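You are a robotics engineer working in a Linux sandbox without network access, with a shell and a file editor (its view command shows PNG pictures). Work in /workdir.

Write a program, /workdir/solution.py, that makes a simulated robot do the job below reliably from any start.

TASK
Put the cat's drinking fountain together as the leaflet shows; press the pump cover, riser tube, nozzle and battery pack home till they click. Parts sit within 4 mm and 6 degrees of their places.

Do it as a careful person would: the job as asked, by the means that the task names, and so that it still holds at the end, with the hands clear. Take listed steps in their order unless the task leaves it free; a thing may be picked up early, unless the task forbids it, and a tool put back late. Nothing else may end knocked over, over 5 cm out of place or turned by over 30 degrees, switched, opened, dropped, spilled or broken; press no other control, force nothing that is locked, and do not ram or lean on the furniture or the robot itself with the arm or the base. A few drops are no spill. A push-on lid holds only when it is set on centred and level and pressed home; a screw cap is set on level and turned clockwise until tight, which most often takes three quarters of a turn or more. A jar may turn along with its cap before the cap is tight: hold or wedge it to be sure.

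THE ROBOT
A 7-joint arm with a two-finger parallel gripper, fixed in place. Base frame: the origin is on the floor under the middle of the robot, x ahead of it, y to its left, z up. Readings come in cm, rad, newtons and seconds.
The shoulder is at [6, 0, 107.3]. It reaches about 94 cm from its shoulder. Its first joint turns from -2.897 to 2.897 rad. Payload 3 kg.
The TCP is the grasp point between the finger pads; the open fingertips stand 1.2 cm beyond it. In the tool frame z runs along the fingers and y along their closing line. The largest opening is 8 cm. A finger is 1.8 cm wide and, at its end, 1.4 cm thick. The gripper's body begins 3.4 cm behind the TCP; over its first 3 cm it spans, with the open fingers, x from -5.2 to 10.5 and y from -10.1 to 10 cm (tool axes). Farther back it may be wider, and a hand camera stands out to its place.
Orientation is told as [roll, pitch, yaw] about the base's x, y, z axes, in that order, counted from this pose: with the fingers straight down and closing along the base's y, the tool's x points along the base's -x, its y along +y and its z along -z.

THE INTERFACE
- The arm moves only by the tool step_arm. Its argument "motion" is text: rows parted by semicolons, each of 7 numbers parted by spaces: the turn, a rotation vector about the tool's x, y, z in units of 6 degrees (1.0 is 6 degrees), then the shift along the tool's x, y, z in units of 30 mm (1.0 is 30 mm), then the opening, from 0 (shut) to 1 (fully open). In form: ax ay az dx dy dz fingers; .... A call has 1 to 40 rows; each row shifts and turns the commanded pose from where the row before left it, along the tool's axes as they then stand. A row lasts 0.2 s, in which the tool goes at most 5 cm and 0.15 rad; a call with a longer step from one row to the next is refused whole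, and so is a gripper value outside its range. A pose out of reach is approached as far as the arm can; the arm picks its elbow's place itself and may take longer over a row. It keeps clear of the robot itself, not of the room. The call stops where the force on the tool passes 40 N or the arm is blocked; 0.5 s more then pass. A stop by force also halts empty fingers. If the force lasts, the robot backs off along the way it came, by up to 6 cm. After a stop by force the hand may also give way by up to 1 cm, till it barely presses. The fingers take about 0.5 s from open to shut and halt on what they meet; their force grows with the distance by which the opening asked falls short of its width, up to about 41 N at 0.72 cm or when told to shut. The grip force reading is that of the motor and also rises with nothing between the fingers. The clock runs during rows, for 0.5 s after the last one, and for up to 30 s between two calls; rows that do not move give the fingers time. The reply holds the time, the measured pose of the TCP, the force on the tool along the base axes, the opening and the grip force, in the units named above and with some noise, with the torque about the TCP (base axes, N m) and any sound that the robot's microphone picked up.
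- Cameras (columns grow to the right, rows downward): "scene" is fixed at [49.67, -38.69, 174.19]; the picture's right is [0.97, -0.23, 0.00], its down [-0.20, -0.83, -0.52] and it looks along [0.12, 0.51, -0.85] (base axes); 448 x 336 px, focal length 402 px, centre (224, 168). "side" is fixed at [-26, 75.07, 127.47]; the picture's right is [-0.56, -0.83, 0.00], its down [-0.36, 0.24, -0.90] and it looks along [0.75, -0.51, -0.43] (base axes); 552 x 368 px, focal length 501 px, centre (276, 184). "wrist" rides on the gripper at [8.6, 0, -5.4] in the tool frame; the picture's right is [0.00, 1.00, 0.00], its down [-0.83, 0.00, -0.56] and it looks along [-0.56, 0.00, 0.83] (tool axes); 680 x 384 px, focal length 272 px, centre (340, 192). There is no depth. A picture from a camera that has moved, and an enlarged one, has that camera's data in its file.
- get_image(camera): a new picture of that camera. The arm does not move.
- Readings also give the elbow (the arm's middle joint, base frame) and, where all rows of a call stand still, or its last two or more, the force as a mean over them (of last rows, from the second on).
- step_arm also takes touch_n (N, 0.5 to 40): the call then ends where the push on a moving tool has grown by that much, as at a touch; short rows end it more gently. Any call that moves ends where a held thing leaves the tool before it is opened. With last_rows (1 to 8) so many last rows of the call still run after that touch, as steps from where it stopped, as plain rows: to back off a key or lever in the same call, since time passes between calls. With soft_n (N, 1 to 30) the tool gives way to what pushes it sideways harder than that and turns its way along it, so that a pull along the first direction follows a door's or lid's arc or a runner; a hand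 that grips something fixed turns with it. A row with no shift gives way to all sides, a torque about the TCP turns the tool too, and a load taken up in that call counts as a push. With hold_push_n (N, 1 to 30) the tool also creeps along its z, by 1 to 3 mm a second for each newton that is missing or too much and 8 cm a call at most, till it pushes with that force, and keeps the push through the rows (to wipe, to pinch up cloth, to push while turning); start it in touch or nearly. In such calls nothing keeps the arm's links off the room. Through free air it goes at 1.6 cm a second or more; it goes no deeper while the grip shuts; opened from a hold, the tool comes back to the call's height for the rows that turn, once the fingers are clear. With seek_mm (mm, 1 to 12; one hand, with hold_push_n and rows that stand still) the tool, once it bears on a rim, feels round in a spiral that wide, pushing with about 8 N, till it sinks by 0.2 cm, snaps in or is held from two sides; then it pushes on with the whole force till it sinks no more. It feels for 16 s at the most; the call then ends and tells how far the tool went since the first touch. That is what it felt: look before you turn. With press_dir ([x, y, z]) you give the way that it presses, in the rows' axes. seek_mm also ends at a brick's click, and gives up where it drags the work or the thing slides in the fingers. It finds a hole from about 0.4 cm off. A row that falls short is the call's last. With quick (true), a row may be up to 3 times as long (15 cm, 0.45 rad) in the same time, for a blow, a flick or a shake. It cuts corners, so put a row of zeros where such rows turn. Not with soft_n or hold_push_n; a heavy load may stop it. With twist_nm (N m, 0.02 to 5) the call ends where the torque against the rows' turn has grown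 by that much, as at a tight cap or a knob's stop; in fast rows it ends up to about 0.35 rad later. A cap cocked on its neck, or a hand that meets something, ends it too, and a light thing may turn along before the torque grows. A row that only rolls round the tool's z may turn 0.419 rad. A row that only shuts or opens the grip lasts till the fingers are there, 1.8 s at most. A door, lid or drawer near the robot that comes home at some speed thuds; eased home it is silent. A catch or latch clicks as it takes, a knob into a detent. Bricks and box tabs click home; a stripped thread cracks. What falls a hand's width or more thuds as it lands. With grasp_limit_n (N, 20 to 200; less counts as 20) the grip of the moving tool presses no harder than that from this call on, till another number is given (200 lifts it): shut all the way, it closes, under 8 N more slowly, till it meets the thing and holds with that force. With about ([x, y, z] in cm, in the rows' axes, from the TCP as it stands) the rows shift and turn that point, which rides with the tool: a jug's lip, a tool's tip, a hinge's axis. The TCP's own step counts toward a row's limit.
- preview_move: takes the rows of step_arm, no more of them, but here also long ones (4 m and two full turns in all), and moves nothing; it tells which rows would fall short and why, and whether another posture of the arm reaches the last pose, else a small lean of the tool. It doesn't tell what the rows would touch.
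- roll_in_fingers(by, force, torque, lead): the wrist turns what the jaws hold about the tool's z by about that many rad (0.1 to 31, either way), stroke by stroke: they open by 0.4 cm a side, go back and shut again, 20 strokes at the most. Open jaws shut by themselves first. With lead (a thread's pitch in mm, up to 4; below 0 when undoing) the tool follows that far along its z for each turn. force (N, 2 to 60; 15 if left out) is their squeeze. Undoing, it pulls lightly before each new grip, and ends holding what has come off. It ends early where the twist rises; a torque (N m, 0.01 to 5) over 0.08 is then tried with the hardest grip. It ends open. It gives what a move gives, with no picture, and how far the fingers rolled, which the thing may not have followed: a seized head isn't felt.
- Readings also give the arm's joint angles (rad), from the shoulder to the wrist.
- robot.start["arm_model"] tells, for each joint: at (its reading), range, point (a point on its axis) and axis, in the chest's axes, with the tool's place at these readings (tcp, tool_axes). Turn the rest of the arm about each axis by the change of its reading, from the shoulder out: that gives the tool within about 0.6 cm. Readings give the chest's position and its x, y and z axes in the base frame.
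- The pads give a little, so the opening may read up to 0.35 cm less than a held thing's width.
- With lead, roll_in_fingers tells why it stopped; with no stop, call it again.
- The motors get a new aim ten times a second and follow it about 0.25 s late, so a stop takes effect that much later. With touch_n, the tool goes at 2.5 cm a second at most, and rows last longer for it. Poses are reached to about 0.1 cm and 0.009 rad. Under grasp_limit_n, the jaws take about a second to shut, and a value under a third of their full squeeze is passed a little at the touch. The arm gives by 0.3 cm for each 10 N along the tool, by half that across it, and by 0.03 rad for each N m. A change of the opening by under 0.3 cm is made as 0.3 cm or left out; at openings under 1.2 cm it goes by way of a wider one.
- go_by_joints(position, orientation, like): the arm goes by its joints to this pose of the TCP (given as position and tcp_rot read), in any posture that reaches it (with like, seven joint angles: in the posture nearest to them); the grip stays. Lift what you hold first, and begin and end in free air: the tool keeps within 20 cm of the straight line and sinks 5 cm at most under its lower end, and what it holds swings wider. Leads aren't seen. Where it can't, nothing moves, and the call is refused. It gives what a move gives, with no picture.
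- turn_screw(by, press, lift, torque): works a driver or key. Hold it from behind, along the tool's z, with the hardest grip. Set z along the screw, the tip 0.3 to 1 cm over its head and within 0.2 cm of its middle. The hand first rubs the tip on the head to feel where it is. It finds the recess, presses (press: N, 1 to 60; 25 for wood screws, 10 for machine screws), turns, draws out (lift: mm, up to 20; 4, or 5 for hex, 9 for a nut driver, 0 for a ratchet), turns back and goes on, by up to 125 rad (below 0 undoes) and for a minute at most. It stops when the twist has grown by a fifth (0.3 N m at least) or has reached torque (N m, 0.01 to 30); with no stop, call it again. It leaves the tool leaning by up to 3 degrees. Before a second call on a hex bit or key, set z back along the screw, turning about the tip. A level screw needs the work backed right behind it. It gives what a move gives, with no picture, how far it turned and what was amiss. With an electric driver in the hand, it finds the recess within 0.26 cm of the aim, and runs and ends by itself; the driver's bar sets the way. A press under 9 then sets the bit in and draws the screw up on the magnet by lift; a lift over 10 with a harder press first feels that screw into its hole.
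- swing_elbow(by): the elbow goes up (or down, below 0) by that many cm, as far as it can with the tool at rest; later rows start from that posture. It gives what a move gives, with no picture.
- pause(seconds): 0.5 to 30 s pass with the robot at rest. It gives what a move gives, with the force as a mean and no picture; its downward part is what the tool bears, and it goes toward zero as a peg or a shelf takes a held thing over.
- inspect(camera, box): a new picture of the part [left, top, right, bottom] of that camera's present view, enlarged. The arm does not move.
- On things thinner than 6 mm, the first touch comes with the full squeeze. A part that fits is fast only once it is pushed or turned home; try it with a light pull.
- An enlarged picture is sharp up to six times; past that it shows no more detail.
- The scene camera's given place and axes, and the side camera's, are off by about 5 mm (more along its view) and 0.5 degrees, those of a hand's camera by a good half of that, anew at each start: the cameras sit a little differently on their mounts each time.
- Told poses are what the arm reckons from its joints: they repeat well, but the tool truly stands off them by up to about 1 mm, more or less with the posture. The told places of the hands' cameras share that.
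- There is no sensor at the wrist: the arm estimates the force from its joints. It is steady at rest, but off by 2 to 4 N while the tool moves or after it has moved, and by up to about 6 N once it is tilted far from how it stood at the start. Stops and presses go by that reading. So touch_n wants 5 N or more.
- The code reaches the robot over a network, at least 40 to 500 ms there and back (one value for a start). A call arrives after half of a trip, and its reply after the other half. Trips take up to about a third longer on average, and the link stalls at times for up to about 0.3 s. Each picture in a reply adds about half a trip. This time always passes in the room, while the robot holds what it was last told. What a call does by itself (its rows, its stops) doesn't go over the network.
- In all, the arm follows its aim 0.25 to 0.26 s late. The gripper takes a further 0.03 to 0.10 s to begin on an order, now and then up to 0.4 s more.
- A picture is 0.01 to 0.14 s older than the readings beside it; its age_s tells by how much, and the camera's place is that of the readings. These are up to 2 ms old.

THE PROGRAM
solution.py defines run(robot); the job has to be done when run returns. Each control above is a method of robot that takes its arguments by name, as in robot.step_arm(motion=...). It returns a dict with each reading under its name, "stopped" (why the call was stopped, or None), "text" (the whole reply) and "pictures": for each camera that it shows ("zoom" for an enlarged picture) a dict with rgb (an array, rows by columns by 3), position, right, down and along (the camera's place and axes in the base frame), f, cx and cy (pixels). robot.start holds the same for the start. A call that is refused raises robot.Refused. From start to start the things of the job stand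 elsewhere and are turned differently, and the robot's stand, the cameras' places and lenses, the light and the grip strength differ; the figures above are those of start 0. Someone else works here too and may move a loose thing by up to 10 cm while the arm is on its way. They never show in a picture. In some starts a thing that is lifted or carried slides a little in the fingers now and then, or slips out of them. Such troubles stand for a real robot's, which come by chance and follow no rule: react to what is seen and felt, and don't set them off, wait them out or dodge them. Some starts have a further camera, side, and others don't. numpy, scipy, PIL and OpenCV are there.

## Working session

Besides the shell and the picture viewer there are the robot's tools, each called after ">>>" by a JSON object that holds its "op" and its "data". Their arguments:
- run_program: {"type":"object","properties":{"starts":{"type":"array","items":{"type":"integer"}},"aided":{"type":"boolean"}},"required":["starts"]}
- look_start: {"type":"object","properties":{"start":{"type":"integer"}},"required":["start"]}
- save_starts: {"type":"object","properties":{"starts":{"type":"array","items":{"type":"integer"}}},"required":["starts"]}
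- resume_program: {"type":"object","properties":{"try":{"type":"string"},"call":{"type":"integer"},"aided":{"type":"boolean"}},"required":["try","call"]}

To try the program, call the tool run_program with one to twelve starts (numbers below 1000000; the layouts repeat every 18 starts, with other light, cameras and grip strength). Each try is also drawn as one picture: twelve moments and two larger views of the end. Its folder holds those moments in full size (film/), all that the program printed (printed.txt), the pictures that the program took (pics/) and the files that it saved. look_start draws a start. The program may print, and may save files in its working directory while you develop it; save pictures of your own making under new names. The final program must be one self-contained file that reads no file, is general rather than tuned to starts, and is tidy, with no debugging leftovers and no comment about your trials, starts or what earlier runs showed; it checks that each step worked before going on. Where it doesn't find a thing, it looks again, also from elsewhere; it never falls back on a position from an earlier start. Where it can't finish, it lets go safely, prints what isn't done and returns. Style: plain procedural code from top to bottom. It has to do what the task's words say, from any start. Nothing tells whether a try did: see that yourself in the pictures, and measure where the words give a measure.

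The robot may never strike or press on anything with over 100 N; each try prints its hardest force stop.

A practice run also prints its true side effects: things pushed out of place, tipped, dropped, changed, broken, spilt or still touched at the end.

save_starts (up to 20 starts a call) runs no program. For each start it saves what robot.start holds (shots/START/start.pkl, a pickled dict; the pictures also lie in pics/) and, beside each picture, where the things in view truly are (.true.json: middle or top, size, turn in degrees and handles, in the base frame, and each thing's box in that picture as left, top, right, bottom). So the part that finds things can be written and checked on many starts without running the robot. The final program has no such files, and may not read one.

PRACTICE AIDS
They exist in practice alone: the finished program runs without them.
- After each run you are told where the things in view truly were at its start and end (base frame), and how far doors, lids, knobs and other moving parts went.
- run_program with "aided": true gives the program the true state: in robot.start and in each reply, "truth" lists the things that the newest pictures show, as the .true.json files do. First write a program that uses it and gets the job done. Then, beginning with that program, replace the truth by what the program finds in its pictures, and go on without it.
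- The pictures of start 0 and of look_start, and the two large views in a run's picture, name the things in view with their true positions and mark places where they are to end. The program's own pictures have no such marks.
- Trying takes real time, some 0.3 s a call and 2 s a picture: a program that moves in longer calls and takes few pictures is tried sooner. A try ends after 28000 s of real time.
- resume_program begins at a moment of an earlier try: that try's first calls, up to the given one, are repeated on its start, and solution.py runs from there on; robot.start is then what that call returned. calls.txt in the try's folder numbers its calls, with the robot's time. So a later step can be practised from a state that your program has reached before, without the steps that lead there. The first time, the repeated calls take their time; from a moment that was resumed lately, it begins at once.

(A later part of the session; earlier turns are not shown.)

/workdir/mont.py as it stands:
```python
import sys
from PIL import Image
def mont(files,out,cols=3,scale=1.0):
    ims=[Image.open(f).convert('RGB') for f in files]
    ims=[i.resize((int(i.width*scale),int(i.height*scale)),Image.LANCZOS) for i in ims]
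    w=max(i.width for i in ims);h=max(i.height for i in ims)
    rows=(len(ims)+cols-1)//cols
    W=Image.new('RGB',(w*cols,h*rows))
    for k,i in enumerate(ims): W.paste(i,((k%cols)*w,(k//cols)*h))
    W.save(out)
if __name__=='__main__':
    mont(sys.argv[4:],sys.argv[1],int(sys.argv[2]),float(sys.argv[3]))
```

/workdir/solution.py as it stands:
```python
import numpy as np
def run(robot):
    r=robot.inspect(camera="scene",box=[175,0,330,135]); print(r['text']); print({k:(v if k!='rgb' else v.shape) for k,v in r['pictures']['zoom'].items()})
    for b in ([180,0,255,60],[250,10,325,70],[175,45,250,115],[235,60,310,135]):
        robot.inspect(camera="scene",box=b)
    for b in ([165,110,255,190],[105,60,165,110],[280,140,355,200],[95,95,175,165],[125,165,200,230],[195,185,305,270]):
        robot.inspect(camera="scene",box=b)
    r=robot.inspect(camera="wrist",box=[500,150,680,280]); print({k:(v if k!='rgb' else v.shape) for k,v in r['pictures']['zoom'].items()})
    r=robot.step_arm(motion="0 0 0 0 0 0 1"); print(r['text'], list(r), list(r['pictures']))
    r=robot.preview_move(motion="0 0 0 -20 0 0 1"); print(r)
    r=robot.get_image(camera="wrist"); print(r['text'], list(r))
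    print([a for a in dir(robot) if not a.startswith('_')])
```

View /workdir/tmp/a.png

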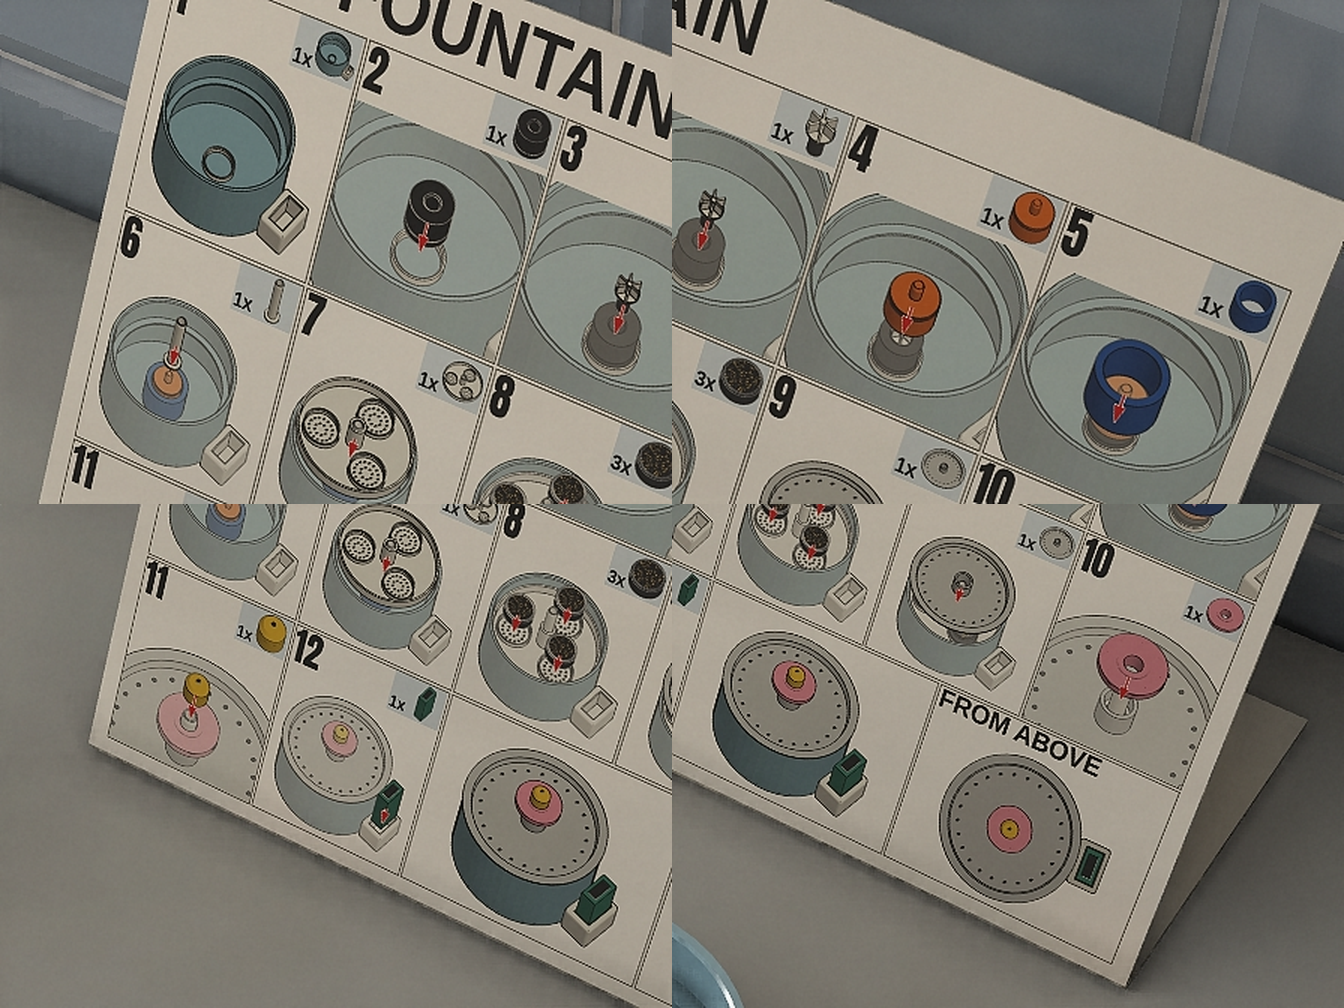

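View /workdir/tmp/b.png

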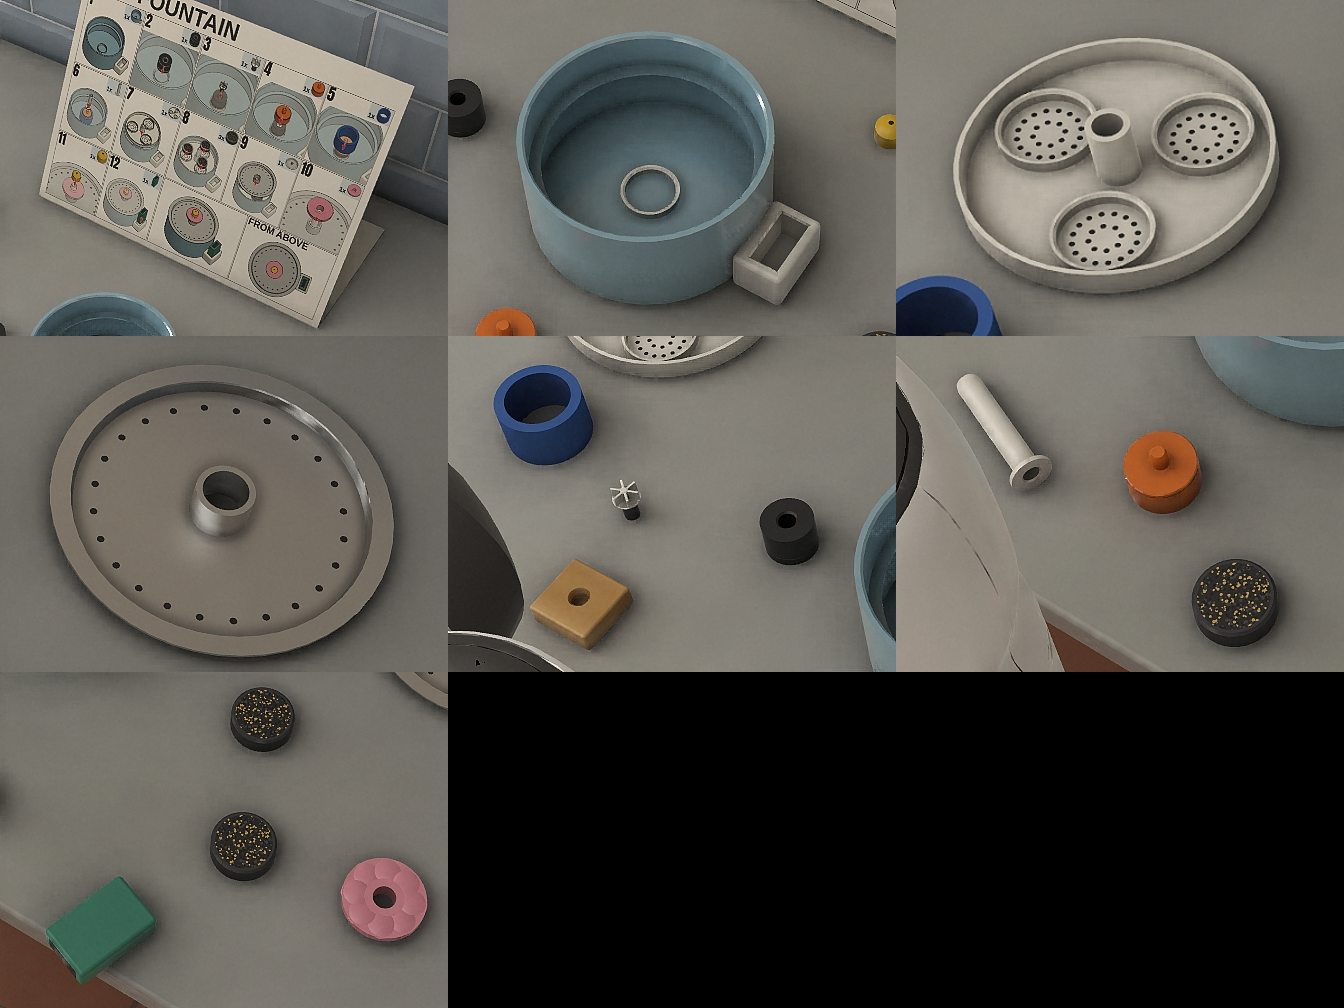

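>>> {"op": "save_starts", "data": {"starts": [18,19,20,21,22,23,24,25,26,27,28,29,30,31,32,33,34,35]}}

```text
shots/18: start.pkl, pics/000_scene.true.json, pics/000_wrist.true.json, pics/000_side.true.json
shots/19: start.pkl, pics/000_scene.true.json, pics/000_wrist.true.json, pics/000_side.true.json
shots/20: start.pkl, pics/000_scene.true.json, pics/000_wrist.true.json, pics/000_side.true.json
shots/21: start.pkl, pics/000_scene.true.json, pics/000_wrist.true.json, pics/000_side.true.json
shots/22: start.pkl, pics/000_scene.true.json, pics/000_wrist.true.json, pics/000_side.true.json
shots/23: start.pkl, pics/000_scene.true.json, pics/000_wrist.true.json, pics/000_side.true.json
shots/24: start.pkl, pics/000_scene.true.json, pics/000_wrist.true.json, pics/000_side.true.json
shots/25: start.pkl, pics/000_scene.true.json, pics/000_wrist.true.json, pics/000_side.true.json
shots/26: start.pkl, pics/000_scene.true.json, pics/000_wrist.true.json, pics/000_side.true.json
shots/27: start.pkl, pics/000_scene.true.json, pics/000_wrist.true.json, pics/000_side.true.json
shots/28: start.pkl, pics/000_scene.true.json, pics/000_wrist.true.json, pics/000_side.true.json
shots/29: start.pkl, pics/000_scene.true.json, pics/000_wrist.true.json, pics/000_side.true.json
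shots/30: start.pkl, pics/000_scene.true.json, pics/000_wrist.true.json, pics/000_side.true.json
shots/31: start.pkl, pics/000_scene.true.json, pics/000_wrist.true.json, pics/000_side.true.json
shots/32: start.pkl, pics/000_scene.true.json, pics/000_wrist.true.json, pics/000_side.true.json
shots/33: start.pkl, pics/000_scene.true.json, pics/000_wrist.true.json, pics/000_side.true.json
shots/34: start.pkl, pics/000_scene.true.json, pics/000_wrist.true.json, pics/000_side.true.json
shots/35: start.pkl, pics/000_scene.true.json, pics/000_wrist.true.json, pics/000_side.true.json
```

```bash
cd /workdir; cat > truth.py <<'EOF'
import json,glob,numpy as np
def truth(s):
    out={}
    for f in glob.glob(f'shots/{s}/pics/*.true.json'):
        for x in json.load(open(f))['things']:
            out[(x['name'],tuple(x['centre']))]=x
    return sorted(out.values(),key=lambda x:x['name'])
EOF
python3 -c "
from truth import *
import pickle
for s in list(range(18)):
    t=truth(s)
    print(s,len(t),' '.join('%s:%d/%d'%(x['name'].split()[-1][:4],np.hypot(x['centre'][0]-6,x['centre'][1]),np.degrees(np.arctan2(x['centre'][1],x['centre'][0]-6))) for x in t), set((x['name'][:4],x['tilt']) for x in t if x['tilt']))
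for s in (0,18,1,19):
    print(s,[(x['centre'],x['yaw']) for x in truth(s)][:5])
for s in range(36):
    d=pickle.load(open(f'shots/{s}/start.pkl','rb')); print(s,list(d['pictures']),d['position'],d['tcp_rot'],d['arm_model']['point'][0], set(x['foot_top_z'][0] for x in truth(s)))
print(set((x['name'],tuple(x['size'])) for s in range(36) for x in truth(s)))
"
```

```text
0 14 pack:50/-3 filt:44/11 filt:60/0 filt:65/8 bowl:59/24 bask:69/58 spou:68/-4 slee:55/61 pump:54/41 impe:51/52 nozz:75/21 cove:44/22 tube:39/33 dish:83/9 {('rise', 94), ('batt', 90)}
1 14 pack:67/42 filt:59/47 filt:76/40 filt:72/60 bowl:64/72 bask:75/102 spou:49/60 slee:41/79 pump:63/91 impe:64/83 nozz:78/63 cove:54/103 tube:50/87 dish:85/53 {('rise', 94), ('batt', 90)}
2 15 pack:84/-46 filt:56/-60 filt:72/-38 filt:66/-65 bowl:50/-29 bask:53/-2 spou:45/-54 slee:30/-20 pump:42/10 impe:41/-1 nozz:37/-44 cove:49/17 tube:38/-11 bloc:31/0 dish:66/-49 {('rise', 94), ('batt', 90)}
3 14 pack:59/45 filt:72/71 filt:48/49 filt:62/39 bowl:59/64 bask:61/96 spou:70/33 slee:47/80 pump:38/106 impe:35/79 nozz:69/55 cove:40/67 tube:48/116 dish:83/47 {('rise', 94), ('batt', 90)}
4 14 pack:87/42 filt:74/65 filt:57/52 filt:74/37 bowl:59/84 bask:64/107 spou:60/42 slee:46/70 pump:62/55 impe:54/63 nozz:50/44 cove:40/108 tube:37/88 dish:83/51 {('rise', 94), ('batt', 90)}
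5 14 pack:68/31 filt:50/49 filt:40/61 filt:59/42 bowl:58/74 bask:65/110 spou:59/95 slee:70/84 pump:44/74 impe:39/94 nozz:58/36 cove:35/85 tube:47/91 dish:78/46 {('rise', 94), ('batt', 90)}
6 16 pack:48/46 filt:68/55 filt:54/36 filt:59/52 bowl:53/68 bask:74/99 spou:64/31 slee:46/98 leaf:83/73 pump:41/53 impe:55/97 nozz:78/51 cove:48/116 tube:60/87 bloc:37/92 dish:82/38 {('rise', 94), ('batt', 90)}
7 15 pack:46/-8 filt:35/21 filt:40/34 filt:42/18 bowl:61/36 bask:79/46 spou:54/22 slee:69/67 pump:59/60 impe:56/55 nozz:70/21 cove:44/45 tube:65/54 bloc:70/58 dish:62/-1 {('rise', 94), ('batt', 90)}
8 15 pack:48/2 filt:71/3 filt:60/8 filt:54/-7 bowl:70/18 bask:84/49 spou:48/13 slee:69/56 pump:68/35 impe:59/34 nozz:58/-18 cove:56/24 tube:80/27 bloc:68/47 dish:79/-9 {('rise', 94), ('batt', 90)}
9 16 pack:57/-51 filt:47/-54 filt:38/-47 filt:66/-62 bowl:59/-26 bask:54/-2 spou:55/-62 slee:37/15 leaf:82/-20 pump:30/-27 impe:23/1 nozz:52/-41 cove:40/-20 tube:39/29 bloc:31/0 dish:76/-43 {('rise', 94), ('batt', 90)}
10 15 pack:64/-42 filt:44/-51 filt:54/-54 filt:63/-54 bowl:50/-32 bask:57/10 spou:69/-59 slee:43/23 pump:63/-25 impe:56/-7 nozz:86/-62 cove:43/-6 tube:32/-23 bloc:32/-8 dish:79/-49 {('rise', 94), ('batt', 90)}
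11 15 pack:56/48 filt:80/74 filt:71/43 filt:60/39 bowl:58/77 bask:67/109 spou:81/40 slee:59/92 pump:49/120 impe:56/119 nozz:62/50 cove:40/97 tube:44/107 bloc:49/103 dish:78/59 {('rise', 94), ('batt', 90)}
12 15 pack:73/64 filt:65/50 filt:64/62 filt:82/35 bowl:67/78 bask:71/97 spou:72/40 slee:44/77 pump:51/62 impe:68/114 nozz:50/81 cove:58/115 tube:53/95 bloc:48/97 dish:85/49 {('rise', 94), ('batt', 90)}
13 15 pack:46/6 filt:73/-8 filt:54/-7 filt:63/-8 bowl:41/25 bask:58/61 spou:65/24 slee:43/66 pump:56/31 impe:45/47 nozz:69/11 cove:68/35 tube:62/43 bloc:38/52 dish:82/3 {('rise', 94), ('batt', 90)}
14 16 pack:65/47 filt:58/53 filt:46/57 filt:85/45 bowl:61/78 bask:79/107 spou:71/35 slee:58/95 leaf:87/79 pump:45/88 impe:44/74 nozz:47/66 cove:67/94 tube:36/83 bloc:44/105 dish:75/57 {('rise', 94), ('batt', 90)}
15 15 pack:65/35 filt:53/24 filt:45/37 filt:68/14 bowl:62/54 bask:83/76 spou:78/52 slee:62/88 pump:48/81 impe:79/59 nozz:43/56 cove:67/68 tube:52/67 bloc:59/80 dish:82/23 {('rise', 94), ('batt', 90)}
16 16 pack:44/46 filt:64/83 filt:62/39 filt:36/66 bowl:50/73 bask:56/111 spou:60/49 slee:57/93 leaf:80/82 pump:40/96 impe:50/94 nozz:69/71 cove:40/125 tube:32/82 bloc:39/106 dish:80/52 {('rise', 94), ('batt', 90)}
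17 15 pack:74/72 filt:78/66 filt:74/35 filt:55/51 bowl:49/69 bask:71/108 spou:82/43 slee:75/84 pump:69/67 impe:77/94 nozz:76/48 cove:65/93 tube:54/106 bloc:48/97 dish:82/57 {('rise', 94), ('batt', 90)}
0 [([56.1, -2.9, 75.0], -145.0), ([49.4, 8.5, 74.8], 63.0), ([66.6, 0.7, 74.8], 65.0), ([70.5, 9.5, 74.8], -153.0), ([59.8, 24.8, 78.2], -45.0)]
18 [([56.1, -2.9, 75.0], -145.0), ([49.4, 8.5, 74.8], 63.0), ([66.6, 0.6, 74.8], 65.0), ([70.5, 9.5, 74.8], -153.0), ([59.8, 24.7, 78.2], -45.0)]
1 [([55.1, 45.7, 75.0], -45.0), ([46.1, 43.5, 74.8], -28.0), ([64.3, 49.1, 74.8], 43.0), ([41.6, 63.6, 74.8], 139.0), ([25.4, 61.2, 78.2], -92.0)]
19 [([55.1, 45.7, 75.0], -45.0), ([46.1, 43.5, 74.8], -28.0), ([64.3, 49.1, 74.8], 43.0), ([41.6, 63.6, 74.8], 139.0), ([25.4, 61.2, 78.2], -92.0)]
0 ['scene', 'wrist', 'side'] [40.18, -14.36, 107.59] [0.0, 0.0, 0.002] [6.0, 0.0, 0.0] {73.2, 74.0}
1 ['scene', 'wrist', 'side'] [38.97, 40.16, 100.83] [0.0, 0.002, 0.0] [6.0, 0.0, 0.0] {73.5, 74.0}
2 ['scene', 'wrist', 'side'] [40.32, -10.84, 108.61] [0.0, 0.0, 0.0] [6.0, 0.0, 0.0] {73.2, 74.0}
3 ['scene', 'wrist', 'side'] [47.93, 21.9, 109.98] [-0.005, -0.004, 0.009] [6.0, 0.0, 0.0] {73.5, 74.0}
4 ['scene', 'wrist', 'side'] [33.88, 29.82, 109.85] [0.002, 0.0, 0.0] [6.0, 0.0, 0.0] {73.2, 74.0}
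5 ['scene', 'wrist', 'side'] [33.68, 44.74, 104.42] [0.002, 0.0, 0.0] [6.0, 0.0, 0.0] {73.5, 74.0}
6 ['scene', 'wrist', 'side'] [26.42, 43.41, 108.7] [0.0, 0.0, 0.0] [6.0, 0.0, 0.0] {73.5, 74.0}
7 ['scene', 'wrist', 'side'] [39.74, 30.77, 107.28] [0.0, 0.0, -0.002] [6.0, 0.0, 0.0] {73.2, 74.0}
8 ['scene', 'wrist', 'side'] [41.27, 25.5, 101.7] [0.0, 0.0, 0.0] [6.0, 0.0, 0.0] {73.5, 74.0}
9 ['scene', 'wrist', 'side'] [47.04, -11.87, 102.28] [-0.002, 0.002, 0.0] [6.0, 0.0, 0.0] {73.5, 74.0}
10 ['scene', 'wrist', 'side'] [41.1, -18.9, 110.49] [0.0, 0.0, 0.0] [6.0, 0.0, 0.0] {73.5, 74.0}
11 ['scene', 'wrist', 'side'] [-4.18, 43.58, 102.79] [0.0, 0.0, 0.0] [6.0, 0.0, 0.0] {73.2, 74.0}
12 ['scene', 'wrist', 'side'] [5.07, 44.73, 109.9] [-0.002, 0.0, 0.0] [6.0, 0.0, 0.0] {73.2, 74.0}
13 ['scene', 'wrist', 'side'] [43.93, 11.51, 108.54] [0.0, -0.002, 0.002] [6.0, 0.0, 0.0] {73.5, 74.0}
14 ['scene', 'wrist', 'side'] [1.97, 50.55, 100.9] [0.0, 0.0, 0.0] [6.0, 0.0, 0.0] {73.2, 74.0}
15 ['scene', 'wrist', 'side'] [-0.13, 45.54, 104.14] [0.0, 0.004, -0.002] [6.0, 0.0, 0.0] {73.5, 74.0}
16 ['scene', 'wrist', 'side'] [3.1, 51.93, 104.65] [-0.002, -0.002, 0.0] [6.0, 0.0, 0.0] {73.5, 74.0}
17 ['scene', 'wrist', 'side'] [11.44, 42.48, 101.04] [-0.002, -0.002, -0.002] [6.0, 0.0, 0.0] {73.5, 74.0}
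18 ['scene', 'wrist', 'side'] [35.92, 41.49, 104.47] [-0.002, 0.0, -0.002] [6.0, 0.0, 0.0] {73.2, 74.0}
19 ['scene', 'wrist', 'side'] [13.61, 38.96, 101.24] [0.0, 0.0, 0.0] [6.0, 0.0, 0.0] {73.5, 74.0}
20 ['scene', 'wrist', 'side'] [38.1, -29.2, 109.13] [0.002, 0.0, 0.0] [6.0, 0.0, 0.0] {73.2, 74.0}
21 ['scene', 'wrist', 'side'] [-5.41, 43.43, 104.33] [0.0, 0.0, 0.002] [6.0, 0.0, 0.0] {73.5, 74.0}
22 ['scene', 'wrist', 'side'] [-5.57, 47.63, 104.71] [0.0, 0.0, 0.0] [6.0, 0.0, 0.0] {73.2, 74.0}
23 ['scene', 'wrist', 'side'] [33.67, 34.86, 108.1] [-0.002, 0.0, 0.0] [6.0, 0.0, 0.0] {73.5, 74.0}
24 ['scene', 'wrist', 'side'] [47.58, 9.62, 101.84] [0.0, -0.002, 0.0] [6.0, 0.0, 0.0] {73.5, 74.0}
25 ['scene', 'wrist', 'side'] [38.64, 13.73, 102.0] [0.0, 0.0, 0.002] [6.0, 0.0, 0.0] {73.2, 74.0}
26 ['scene', 'wrist', 'side'] [47.82, 18.67, 109.59] [0.0, -0.002, 0.002] [6.0, 0.0, 0.0] {73.5, 74.0}
27 ['scene', 'wrist', 'side'] [33.85, -34.75, 105.49] [0.0, 0.0, 0.0] [6.0, 0.0, 0.0] {73.5, 74.0}
28 ['scene', 'wrist', 'side'] [34.19, -42.0, 102.74] [0.0, 0.002, 0.0] [6.0, 0.0, 0.0] {73.5, 74.0}
29 ['scene', 'wrist', 'side'] [17.33, 47.21, 101.15] [0.0, 0.0, 0.0] [6.0, 0.0, 0.0] {73.2, 74.0}
30 ['scene', 'wrist', 'side'] [37.03, 31.0, 103.08] [-0.002, -0.002, 0.003] [6.0, 0.0, 0.0] {73.2, 74.0}
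31 ['scene', 'wrist', 'side'] [37.27, 41.76, 107.0] [0.0, -0.002, 0.0] [6.0, 0.0, 0.0] {73.5, 74.0}
32 ['scene', 'wrist', 'side'] [34.75, 33.88, 110.34] [0.0, 0.0, 0.002] [6.0, 0.0, 0.0] {73.2, 74.0}
33 ['scene', 'wrist', 'side'] [40.64, 24.64, 105.01] [0.0, -0.002, 0.002] [6.0, 0.0, 0.0] {73.5, 74.0}
34 ['scene', 'wrist', 'side'] [20.3, 41.14, 108.3] [0.0, 0.0, -0.002] [6.0, 0.0, 0.0] {73.5, 74.0}
35 ['scene', 'wrist', 'side'] [17.62, 34.59, 100.68] [0.0, 0.0, 0.0] [6.0, 0.0, 0.0] {73.5, 74.0}
{('nozzle', (2.2, 2.2, 1.7)), ('filter basket', (15.7, 15.7, 3.4)), ('small drying block', (4.4, 4.4, 1.6)), ('foam sleeve', (5.6, 5.6, 3.4)), ('impeller', (1.8, 1.8, 2.6)), ('riser tube', (2.4, 2.4, 7.5)), ('cat fountain bowl', (20.6, 17.0, 8.4)), ('battery pack', (2.0, 4.0, 6.2)), ('fountain leaflet', (42.0, 19.3, 26.5)), ('flower spout', (5.5, 5.5, 1.5)), ('carbon filter', (4.4, 4.4, 1.6)), ('steel drinking dish', (17.4, 17.4, 2.2)), ('fountain pump', (3.4, 3.4, 2.6)), ('pump cover', (4.0, 4.0, 3.3))}
```

```bash
cd /workdir; cat > lib0.py <<'EOF'
import numpy as np, pickle
from scipy.spatial.transform import Rotation as Rot
R0=np.diag([-1.,1.,-1.])
S={}
def rot_of(r): return Rot.from_euler('xyz',r['tcp_rot']).as_matrix()@R0
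def Rz(a): return Rot.from_rotvec([0,0,a]).as_matrix()
def Ry(a): return Rot.from_rotvec([0,a,0]).as_matrix()
def Rx(a): return Rot.from_rotvec([a,0,0]).as_matrix()
def tool(yaw,lean=0.0):
    # lean>0: fingers point forward (away from the camera side)
    return Rz(yaw)@Ry(-lean)@R0
def init(robot):
    S['robot']=robot; S['grip']=1.0; take(robot.start); S['n']=0
    S['grip']=min(1.0,robot.start['width']/8.0)
def take(r):
    S['r']=r; S['p']=np.array(r['position']); S['R']=rot_of(r); return r
def rows_to(p0,R0_,p1,R1,g,step=4.0,turn=0.14):
    rv=Rot.from_matrix(R0_.T@R1).as_rotvec()
    n=max(1,int(np.ceil(max(np.linalg.norm(p1-p0)/step,np.linalg.norm(rv)/turn))))
    out=[];R=R0_
    for i in range(n):
        d=R.T@(p1-p0)/n
        out.append(list(rv/n/np.radians(6))+list(d/3.0)+[g])
        R=R@Rot.from_rotvec(rv/n).as_matrix()
    return out
def send(rows,**k):
    for i in range(0,len(rows),40):
        r=take(S['robot'].step_arm(motion=';'.join(' '.join('%.5f'%v for v in row) for row in rows[i:i+40]),**k))
        if r['stopped']: print('  stopped:',r['stopped']); break
    return r
def move(p,R=None,g=None,step=4.0,**k):
    if R is None: R=S['R']
    if g is not None: S['grip']=g
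    return send(rows_to(S['p'],S['R'],np.array(p,float),R,S['grip'],step),**k)
def err(p,R): return np.round(S['p']-p,2),np.round(Rot.from_matrix(S['R']@R.T).as_rotvec(),3)
def project(pic,P):
    d=np.asarray(P,float)-pic['position']; z=d@pic['along']
    return np.stack([pic['cx']+pic['f']*(d@pic['right'])/z,pic['cy']+pic['f']*(d@pic['down'])/z],-1)
def wrist_cam():
    R=S['R'];return dict(position=S['p']+R@np.array([8.69,0,-5.42]),right=R[:,1],down=R@np.array([-.8271,0,-.562]),along=R@np.array([-.562,0,.8271]),f=271.8,cx=340.,cy=192.)
def zoom_at(P,rad,cam='wrist',tag=None):
    c=wrist_cam() if cam=='wrist' else S['robot'].start['pictures'][cam]
    W,H=(680,384) if cam=='wrist' else (c['rgb'].shape[1],c['rgb'].shape[0])
    u,v=project(c,P); h=max(H/12,rad*c['f']/((np.asarray(P)-c['position'])@c['along'])); h=min(h,H/2); w=h*W/H
    u=np.clip(u,w,W-w); v=np.clip(v,h,H-h)
    r=S['robot'].inspect(camera=cam,box=[int(u-w),int(v-h),int(u+w),int(v+h)])
    pic=r['pictures']['zoom']
    if tag: pickle.dump(dict(pic=pic,p=S['p'],R=S['R'],truth=r.get('truth')),open(tag+'.pkl','wb'))
    return pic
def brief(r): return ' '.join('%s=%s'%(k,r[k]) for k in ('time','position','tcp_rot','force','ft_torque','width','finger_force'))+' '+str({k:v for k,v in r.items() if k not in ('text','time','position','tcp_rot','force','ft_torque','width','finger_force','joint angles','elbow','chest position','chest axes','truth','pictures',"joints allow a turn about the tool's z of")})
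EOF
cat > exp1.py <<'EOF'
def run(robot):
    init(robot)
    T={}
    for x in robot.start['truth']: T.setdefault(x['name'],x)
    for name,h,rad in [('fountain pump',5,2.5),('impeller',5,2),('small drying block',6,3),('pump cover',5,3),('filter basket',14,9),('riser tube',7,4.5),('foam sleeve',6,4),('cat fountain bowl',14,10),('nozzle',5,2),('flower spout',5,3.5),('carbon filter',5,3),('steel drinking dish',14,9)]:
        c=np.array(T[name]['centre']); az=np.arctan2(c[1],c[0]-6)
        for j,(dy,lean,dist) in enumerate([(0,-0.5,10+h),(1.2,0.3,12+h)]):
            R=tool(az+dy,lean)
            cam=c-R@np.array([-.562,0,.8271])*dist
            p=cam-R@np.array([8.69,0,-5.42])
            p[2]=max(p[2],85.5 if name in('cat fountain bowl',) or j==1 else 83)
            if name=='cat fountain bowl': p[2]=max(p[2],90)
            move([S['p'][0],S['p'][1],max(95,S['p'][2])])
            move([p[0],p[1],max(95,p[2])],R)
            r=move(p,R)
            print(name,j,err(p,R),r['joint angles'],r['force'])
            zoom_at(c,rad,tag=name.split()[-1]+str(j))
EOF
cat lib0.py exp1.py > solution.py
```

```text
(no output)
```

>>> {"op": "run_program", "data": {"starts": [2], "aided": true}}

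```text
start 2: the program ran to its end; ended at 129 s after 96 calls; force stops 0; side effects: none; picture: runs/004_start2/film.png
truly, at the start (base frame, cm): cat fountain bowl middle [49.9, -24.4, 78.2], turned -90.0 degrees; fountain pump middle [47.3, 7.9, 75.3], turned -15.0 degrees; impeller middle [47.4, -0.9, 75.3], turned 99.0 degrees; foam sleeve middle [35.0, -10.6, 75.7], turned -13.0 degrees; filter basket middle [59.4, -2.1, 75.7], turned 90.0 degrees; carbon filter middle [34.0, -48.7, 74.8], turned 32.0 degrees; carbon filter middle [62.8, -44.9, 74.8], turned 43.0 degrees; carbon filter middle [33.0, -60.4, 74.8], turned -59.0 degrees; steel drinking dish middle [49.0, -51.1, 75.1], turned 179.0 degrees; flower spout middle [32.3, -37.3, 74.8], turned -167.0 degrees; pump cover middle [53.5, 14.8, 75.6], turned -23.0 degrees; riser tube middle [44.0, -7.5, 74.9], turned 125.0 degrees; nozzle middle [32.9, -26.6, 74.8], turned -174.0 degrees; battery pack middle [64.1, -61.0, 75.0], turned 157.0 degrees; small drying block middle [37.8, 0.5, 74.8], turned -90.0 degrees
truly, at the end (base frame, cm): cat fountain bowl middle [49.9, -24.4, 78.2], turned -90.0 degrees; fountain pump middle [47.3, 7.9, 75.3], turned -15.0 degrees; impeller middle [47.4, -0.9, 75.3], turned 99.0 degrees; foam sleeve middle [35.0, -10.6, 75.7], turned -13.0 degrees; filter basket middle [59.4, -2.1, 75.7], turned 90.0 degrees; carbon filter middle [34.0, -48.7, 74.8], turned 32.0 degrees; carbon filter middle [62.8, -44.9, 74.8], turned 43.0 degrees; carbon filter middle [33.0, -60.4, 74.8], turned -59.0 degrees; steel drinking dish middle [49.0, -51.1, 75.1], turned 179.0 degrees; flower spout middle [32.3, -37.3, 74.8], turned -167.0 degrees; pump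 cover middle [53.5, 14.8, 75.6], turned -23.0 degrees; riser tube middle [44.0, -7.5, 74.9], turned 125.0 degrees; nozzle middle [32.9, -26.6, 74.8], turned -174.0 degrees; battery pack middle [64.1, -61.0, 75.0], turned 157.0 degrees
ump cover 1 (array([-0.08,  0.1 ,  0.01]), array([ 0.   ,  0.002, -0.003])) [-0.154, 0.222, 0.36, 2.471, 0.522, 0.435, -1.777] [-2.0, -0.6, 1.6]
filter basket 0 (array([ 0.02, -0.03, -0.  ]), array([-0.   , -0.001, -0.003])) [-0.155, 0.534, 0.134, 1.709, -0.059, 1.403, 0.045] [-1.7, -0.3, 0.4]
filter basket 1 (array([-0.04,  0.05, -0.02]), array([0.003, 0.001, 0.002])) [-0.469, 0.169, 0.187, 2.384, 0.482, 0.611, -1.848] [-2.7, 0.0, 2.5]
riser tube 0 (array([ 0.04, -0.03, -0.06]), array([-0.001,  0.005, -0.005])) [-0.396, 0.34, 0.197, 2.285, -0.075, 1.03, 0.061] [-1.6, 0.6, 1.5]
riser tube 1 (array([-0.12,  0.01, -0.03]), array([ 0.   ,  0.006, -0.004])) [-0.12, -0.031, -0.208, 2.796, 0.764, 0.415, -2.04] [-1.4, 0.7, 0.4]
foam sleeve 0 (array([-0.04,  0.06, -0.04]), array([0.   , 0.005, 0.   ])) [-0.538, 0.171, 0.182, 2.553, -0.042, 0.925, 0.033] [-2.0, 0.4, 0.7]
foam sleeve 1 (array([-0.05, -0.01, -0.05]), array([ 0.001,  0.006, -0.003])) [-0.613, -0.22, 0.147, 3.011, 0.88, 0.419, -2.138] [-1.0, 0.0, 1.6]
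cat fountain bowl 0 (array([-0.04,  0.05, -0.  ]), array([ 0.002, -0.003, -0.001])) [-0.981, 0.457, 0.529, 1.841, -0.192, 1.41, 0.148] [-0.8, 0.4, 2.2]
cat fountain bowl 1 (array([-0.04,  0.03,  0.03]), array([ 0.001,  0.005, -0.001])) [-1.276, 0.04, 0.503, 2.478, 0.466, 0.653, -1.841] [-1.5, 0.0, 1.1]
nozzle 0 (array([ 0.05, -0.06, -0.03]), array([0.001, 0.001, 0.002])) [-1.358, 0.377, 0.565, 2.307, -0.229, 1.035, 0.175] [-2.3, -0.9, 0.2]
nozzle 1 (array([ 0.  , -0.03, -0.03]), array([0.001, 0.002, 0.001])) [-1.061, -0.04, 0.197, 2.808, 0.817, 0.408, -2.046] [-2.4, -2.1, 2.5]
flower spout 0 (array([-0.04,  0.07,  0.02]), array([0.005, 0.   , 0.005])) [-1.337, 0.524, 0.396, 2.018, -0.202, 1.157, 0.143] [-1.4, 1.0, -0.1]
flower spout 1 (array([-0.01,  0.01, -0.05]), array([ 0.002,  0.001, -0.004])) [-1.449, 0.136, 0.396, 2.592, 0.618, 0.414, -1.864] [-0.7, -0.5, 0.8]
carbon filter 0 (array([0.07, 0.03, 0.05]), array([ 0.001, -0.004,  0.002])) [-1.258, 0.775, 0.262, 1.534, -0.171, 1.358, 0.103] [0.0, 0.1, 1.3]
carbon filter 1 (array([0.16, 0.04, 0.03]), array([ 0.003, -0.006, -0.002])) [-1.663, 0.391, 0.511, 2.271, 0.246, 0.469, -1.555] [-1.1, -1.3, 2.2]
steel drinking dish 0 (array([-0.02, -0.03,  0.15]), array([-0.007, -0.001,  0.002])) [-0.951, 1.18, 0.234, 0.595, -0.197, 1.874, 0.052] [0.3, 0.8, 2.9]
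steel drinking dish 1 (array([ 0.03, -0.03,  0.03]), array([ 0.001, -0.002, -0.003])) [-1.391, 0.511, 0.339, 1.916, 0.211, 0.703, -1.581] [0.8, -0.9, 0.6]
```

```bash
cd /workdir; ls runs/004_start2 | tr '\n' ' '; ls runs/004_start2/pics | tr '\n' ' '; F=$(ls runs/004_start2/pics/*zoom.png); python3 mont.py tmp/a.png 2 1 $(echo "$F" | sed -n 1,8p);  python3 mont.py tmp/b.png 2 1 $(echo "$F" | sed -n 9,16p); python3 mont.py tmp/c.png 2 1 $(echo "$F" | sed -n 17,24p)
```

```text
basket0.pkl basket1.pkl block0.pkl block1.pkl bowl0.pkl bowl1.pkl calls.txt cover0.pkl cover1.pkl dish0.pkl dish1.pkl film film.png filter0.pkl filter1.pkl impeller0.pkl impeller1.pkl nozzle0.pkl nozzle1.pkl pics printed.txt pump0.pkl pump1.pkl sleeve0.pkl sleeve1.pkl solution.py spout0.pkl spout1.pkl tube0.pkl tube1.pkl 000_scene.json 000_scene.png 000_side.json 000_side.png 000_wrist.json 000_wrist.png 004_zoom.json 004_zoom.png 009_zoom.json 009_zoom.png 014_zoom.json 014_zoom.png 019_zoom.json 019_zoom.png 024_zoom.json 024_zoom.png 029_zoom.json 029_zoom.png 034_zoom.json 034_zoom.png 039_zoom.json 039_zoom.png 044_zoom.json 044_zoom.png 049_zoom.json 049_zoom.png 054_zoom.json 054_zoom.png 059_zoom.json 059_zoom.png 064_zoom.json 064_zoom.png 069_zoom.json 069_zoom.png 074_zoom.json 074_zoom.png 079_zoom.json 079_zoom.png 084_zoom.json 084_zoom.png 089_zoom.json 089_zoom.png 094_zoom.json 094_zoom.png 099_zoom.json 099_zoom.png 104_zoom.json 104_zoom.png 108_zoom.json 108_zoom.png 113_zoom.json 113_zoom.png 118_zoom.json 118_zoom.png 
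```

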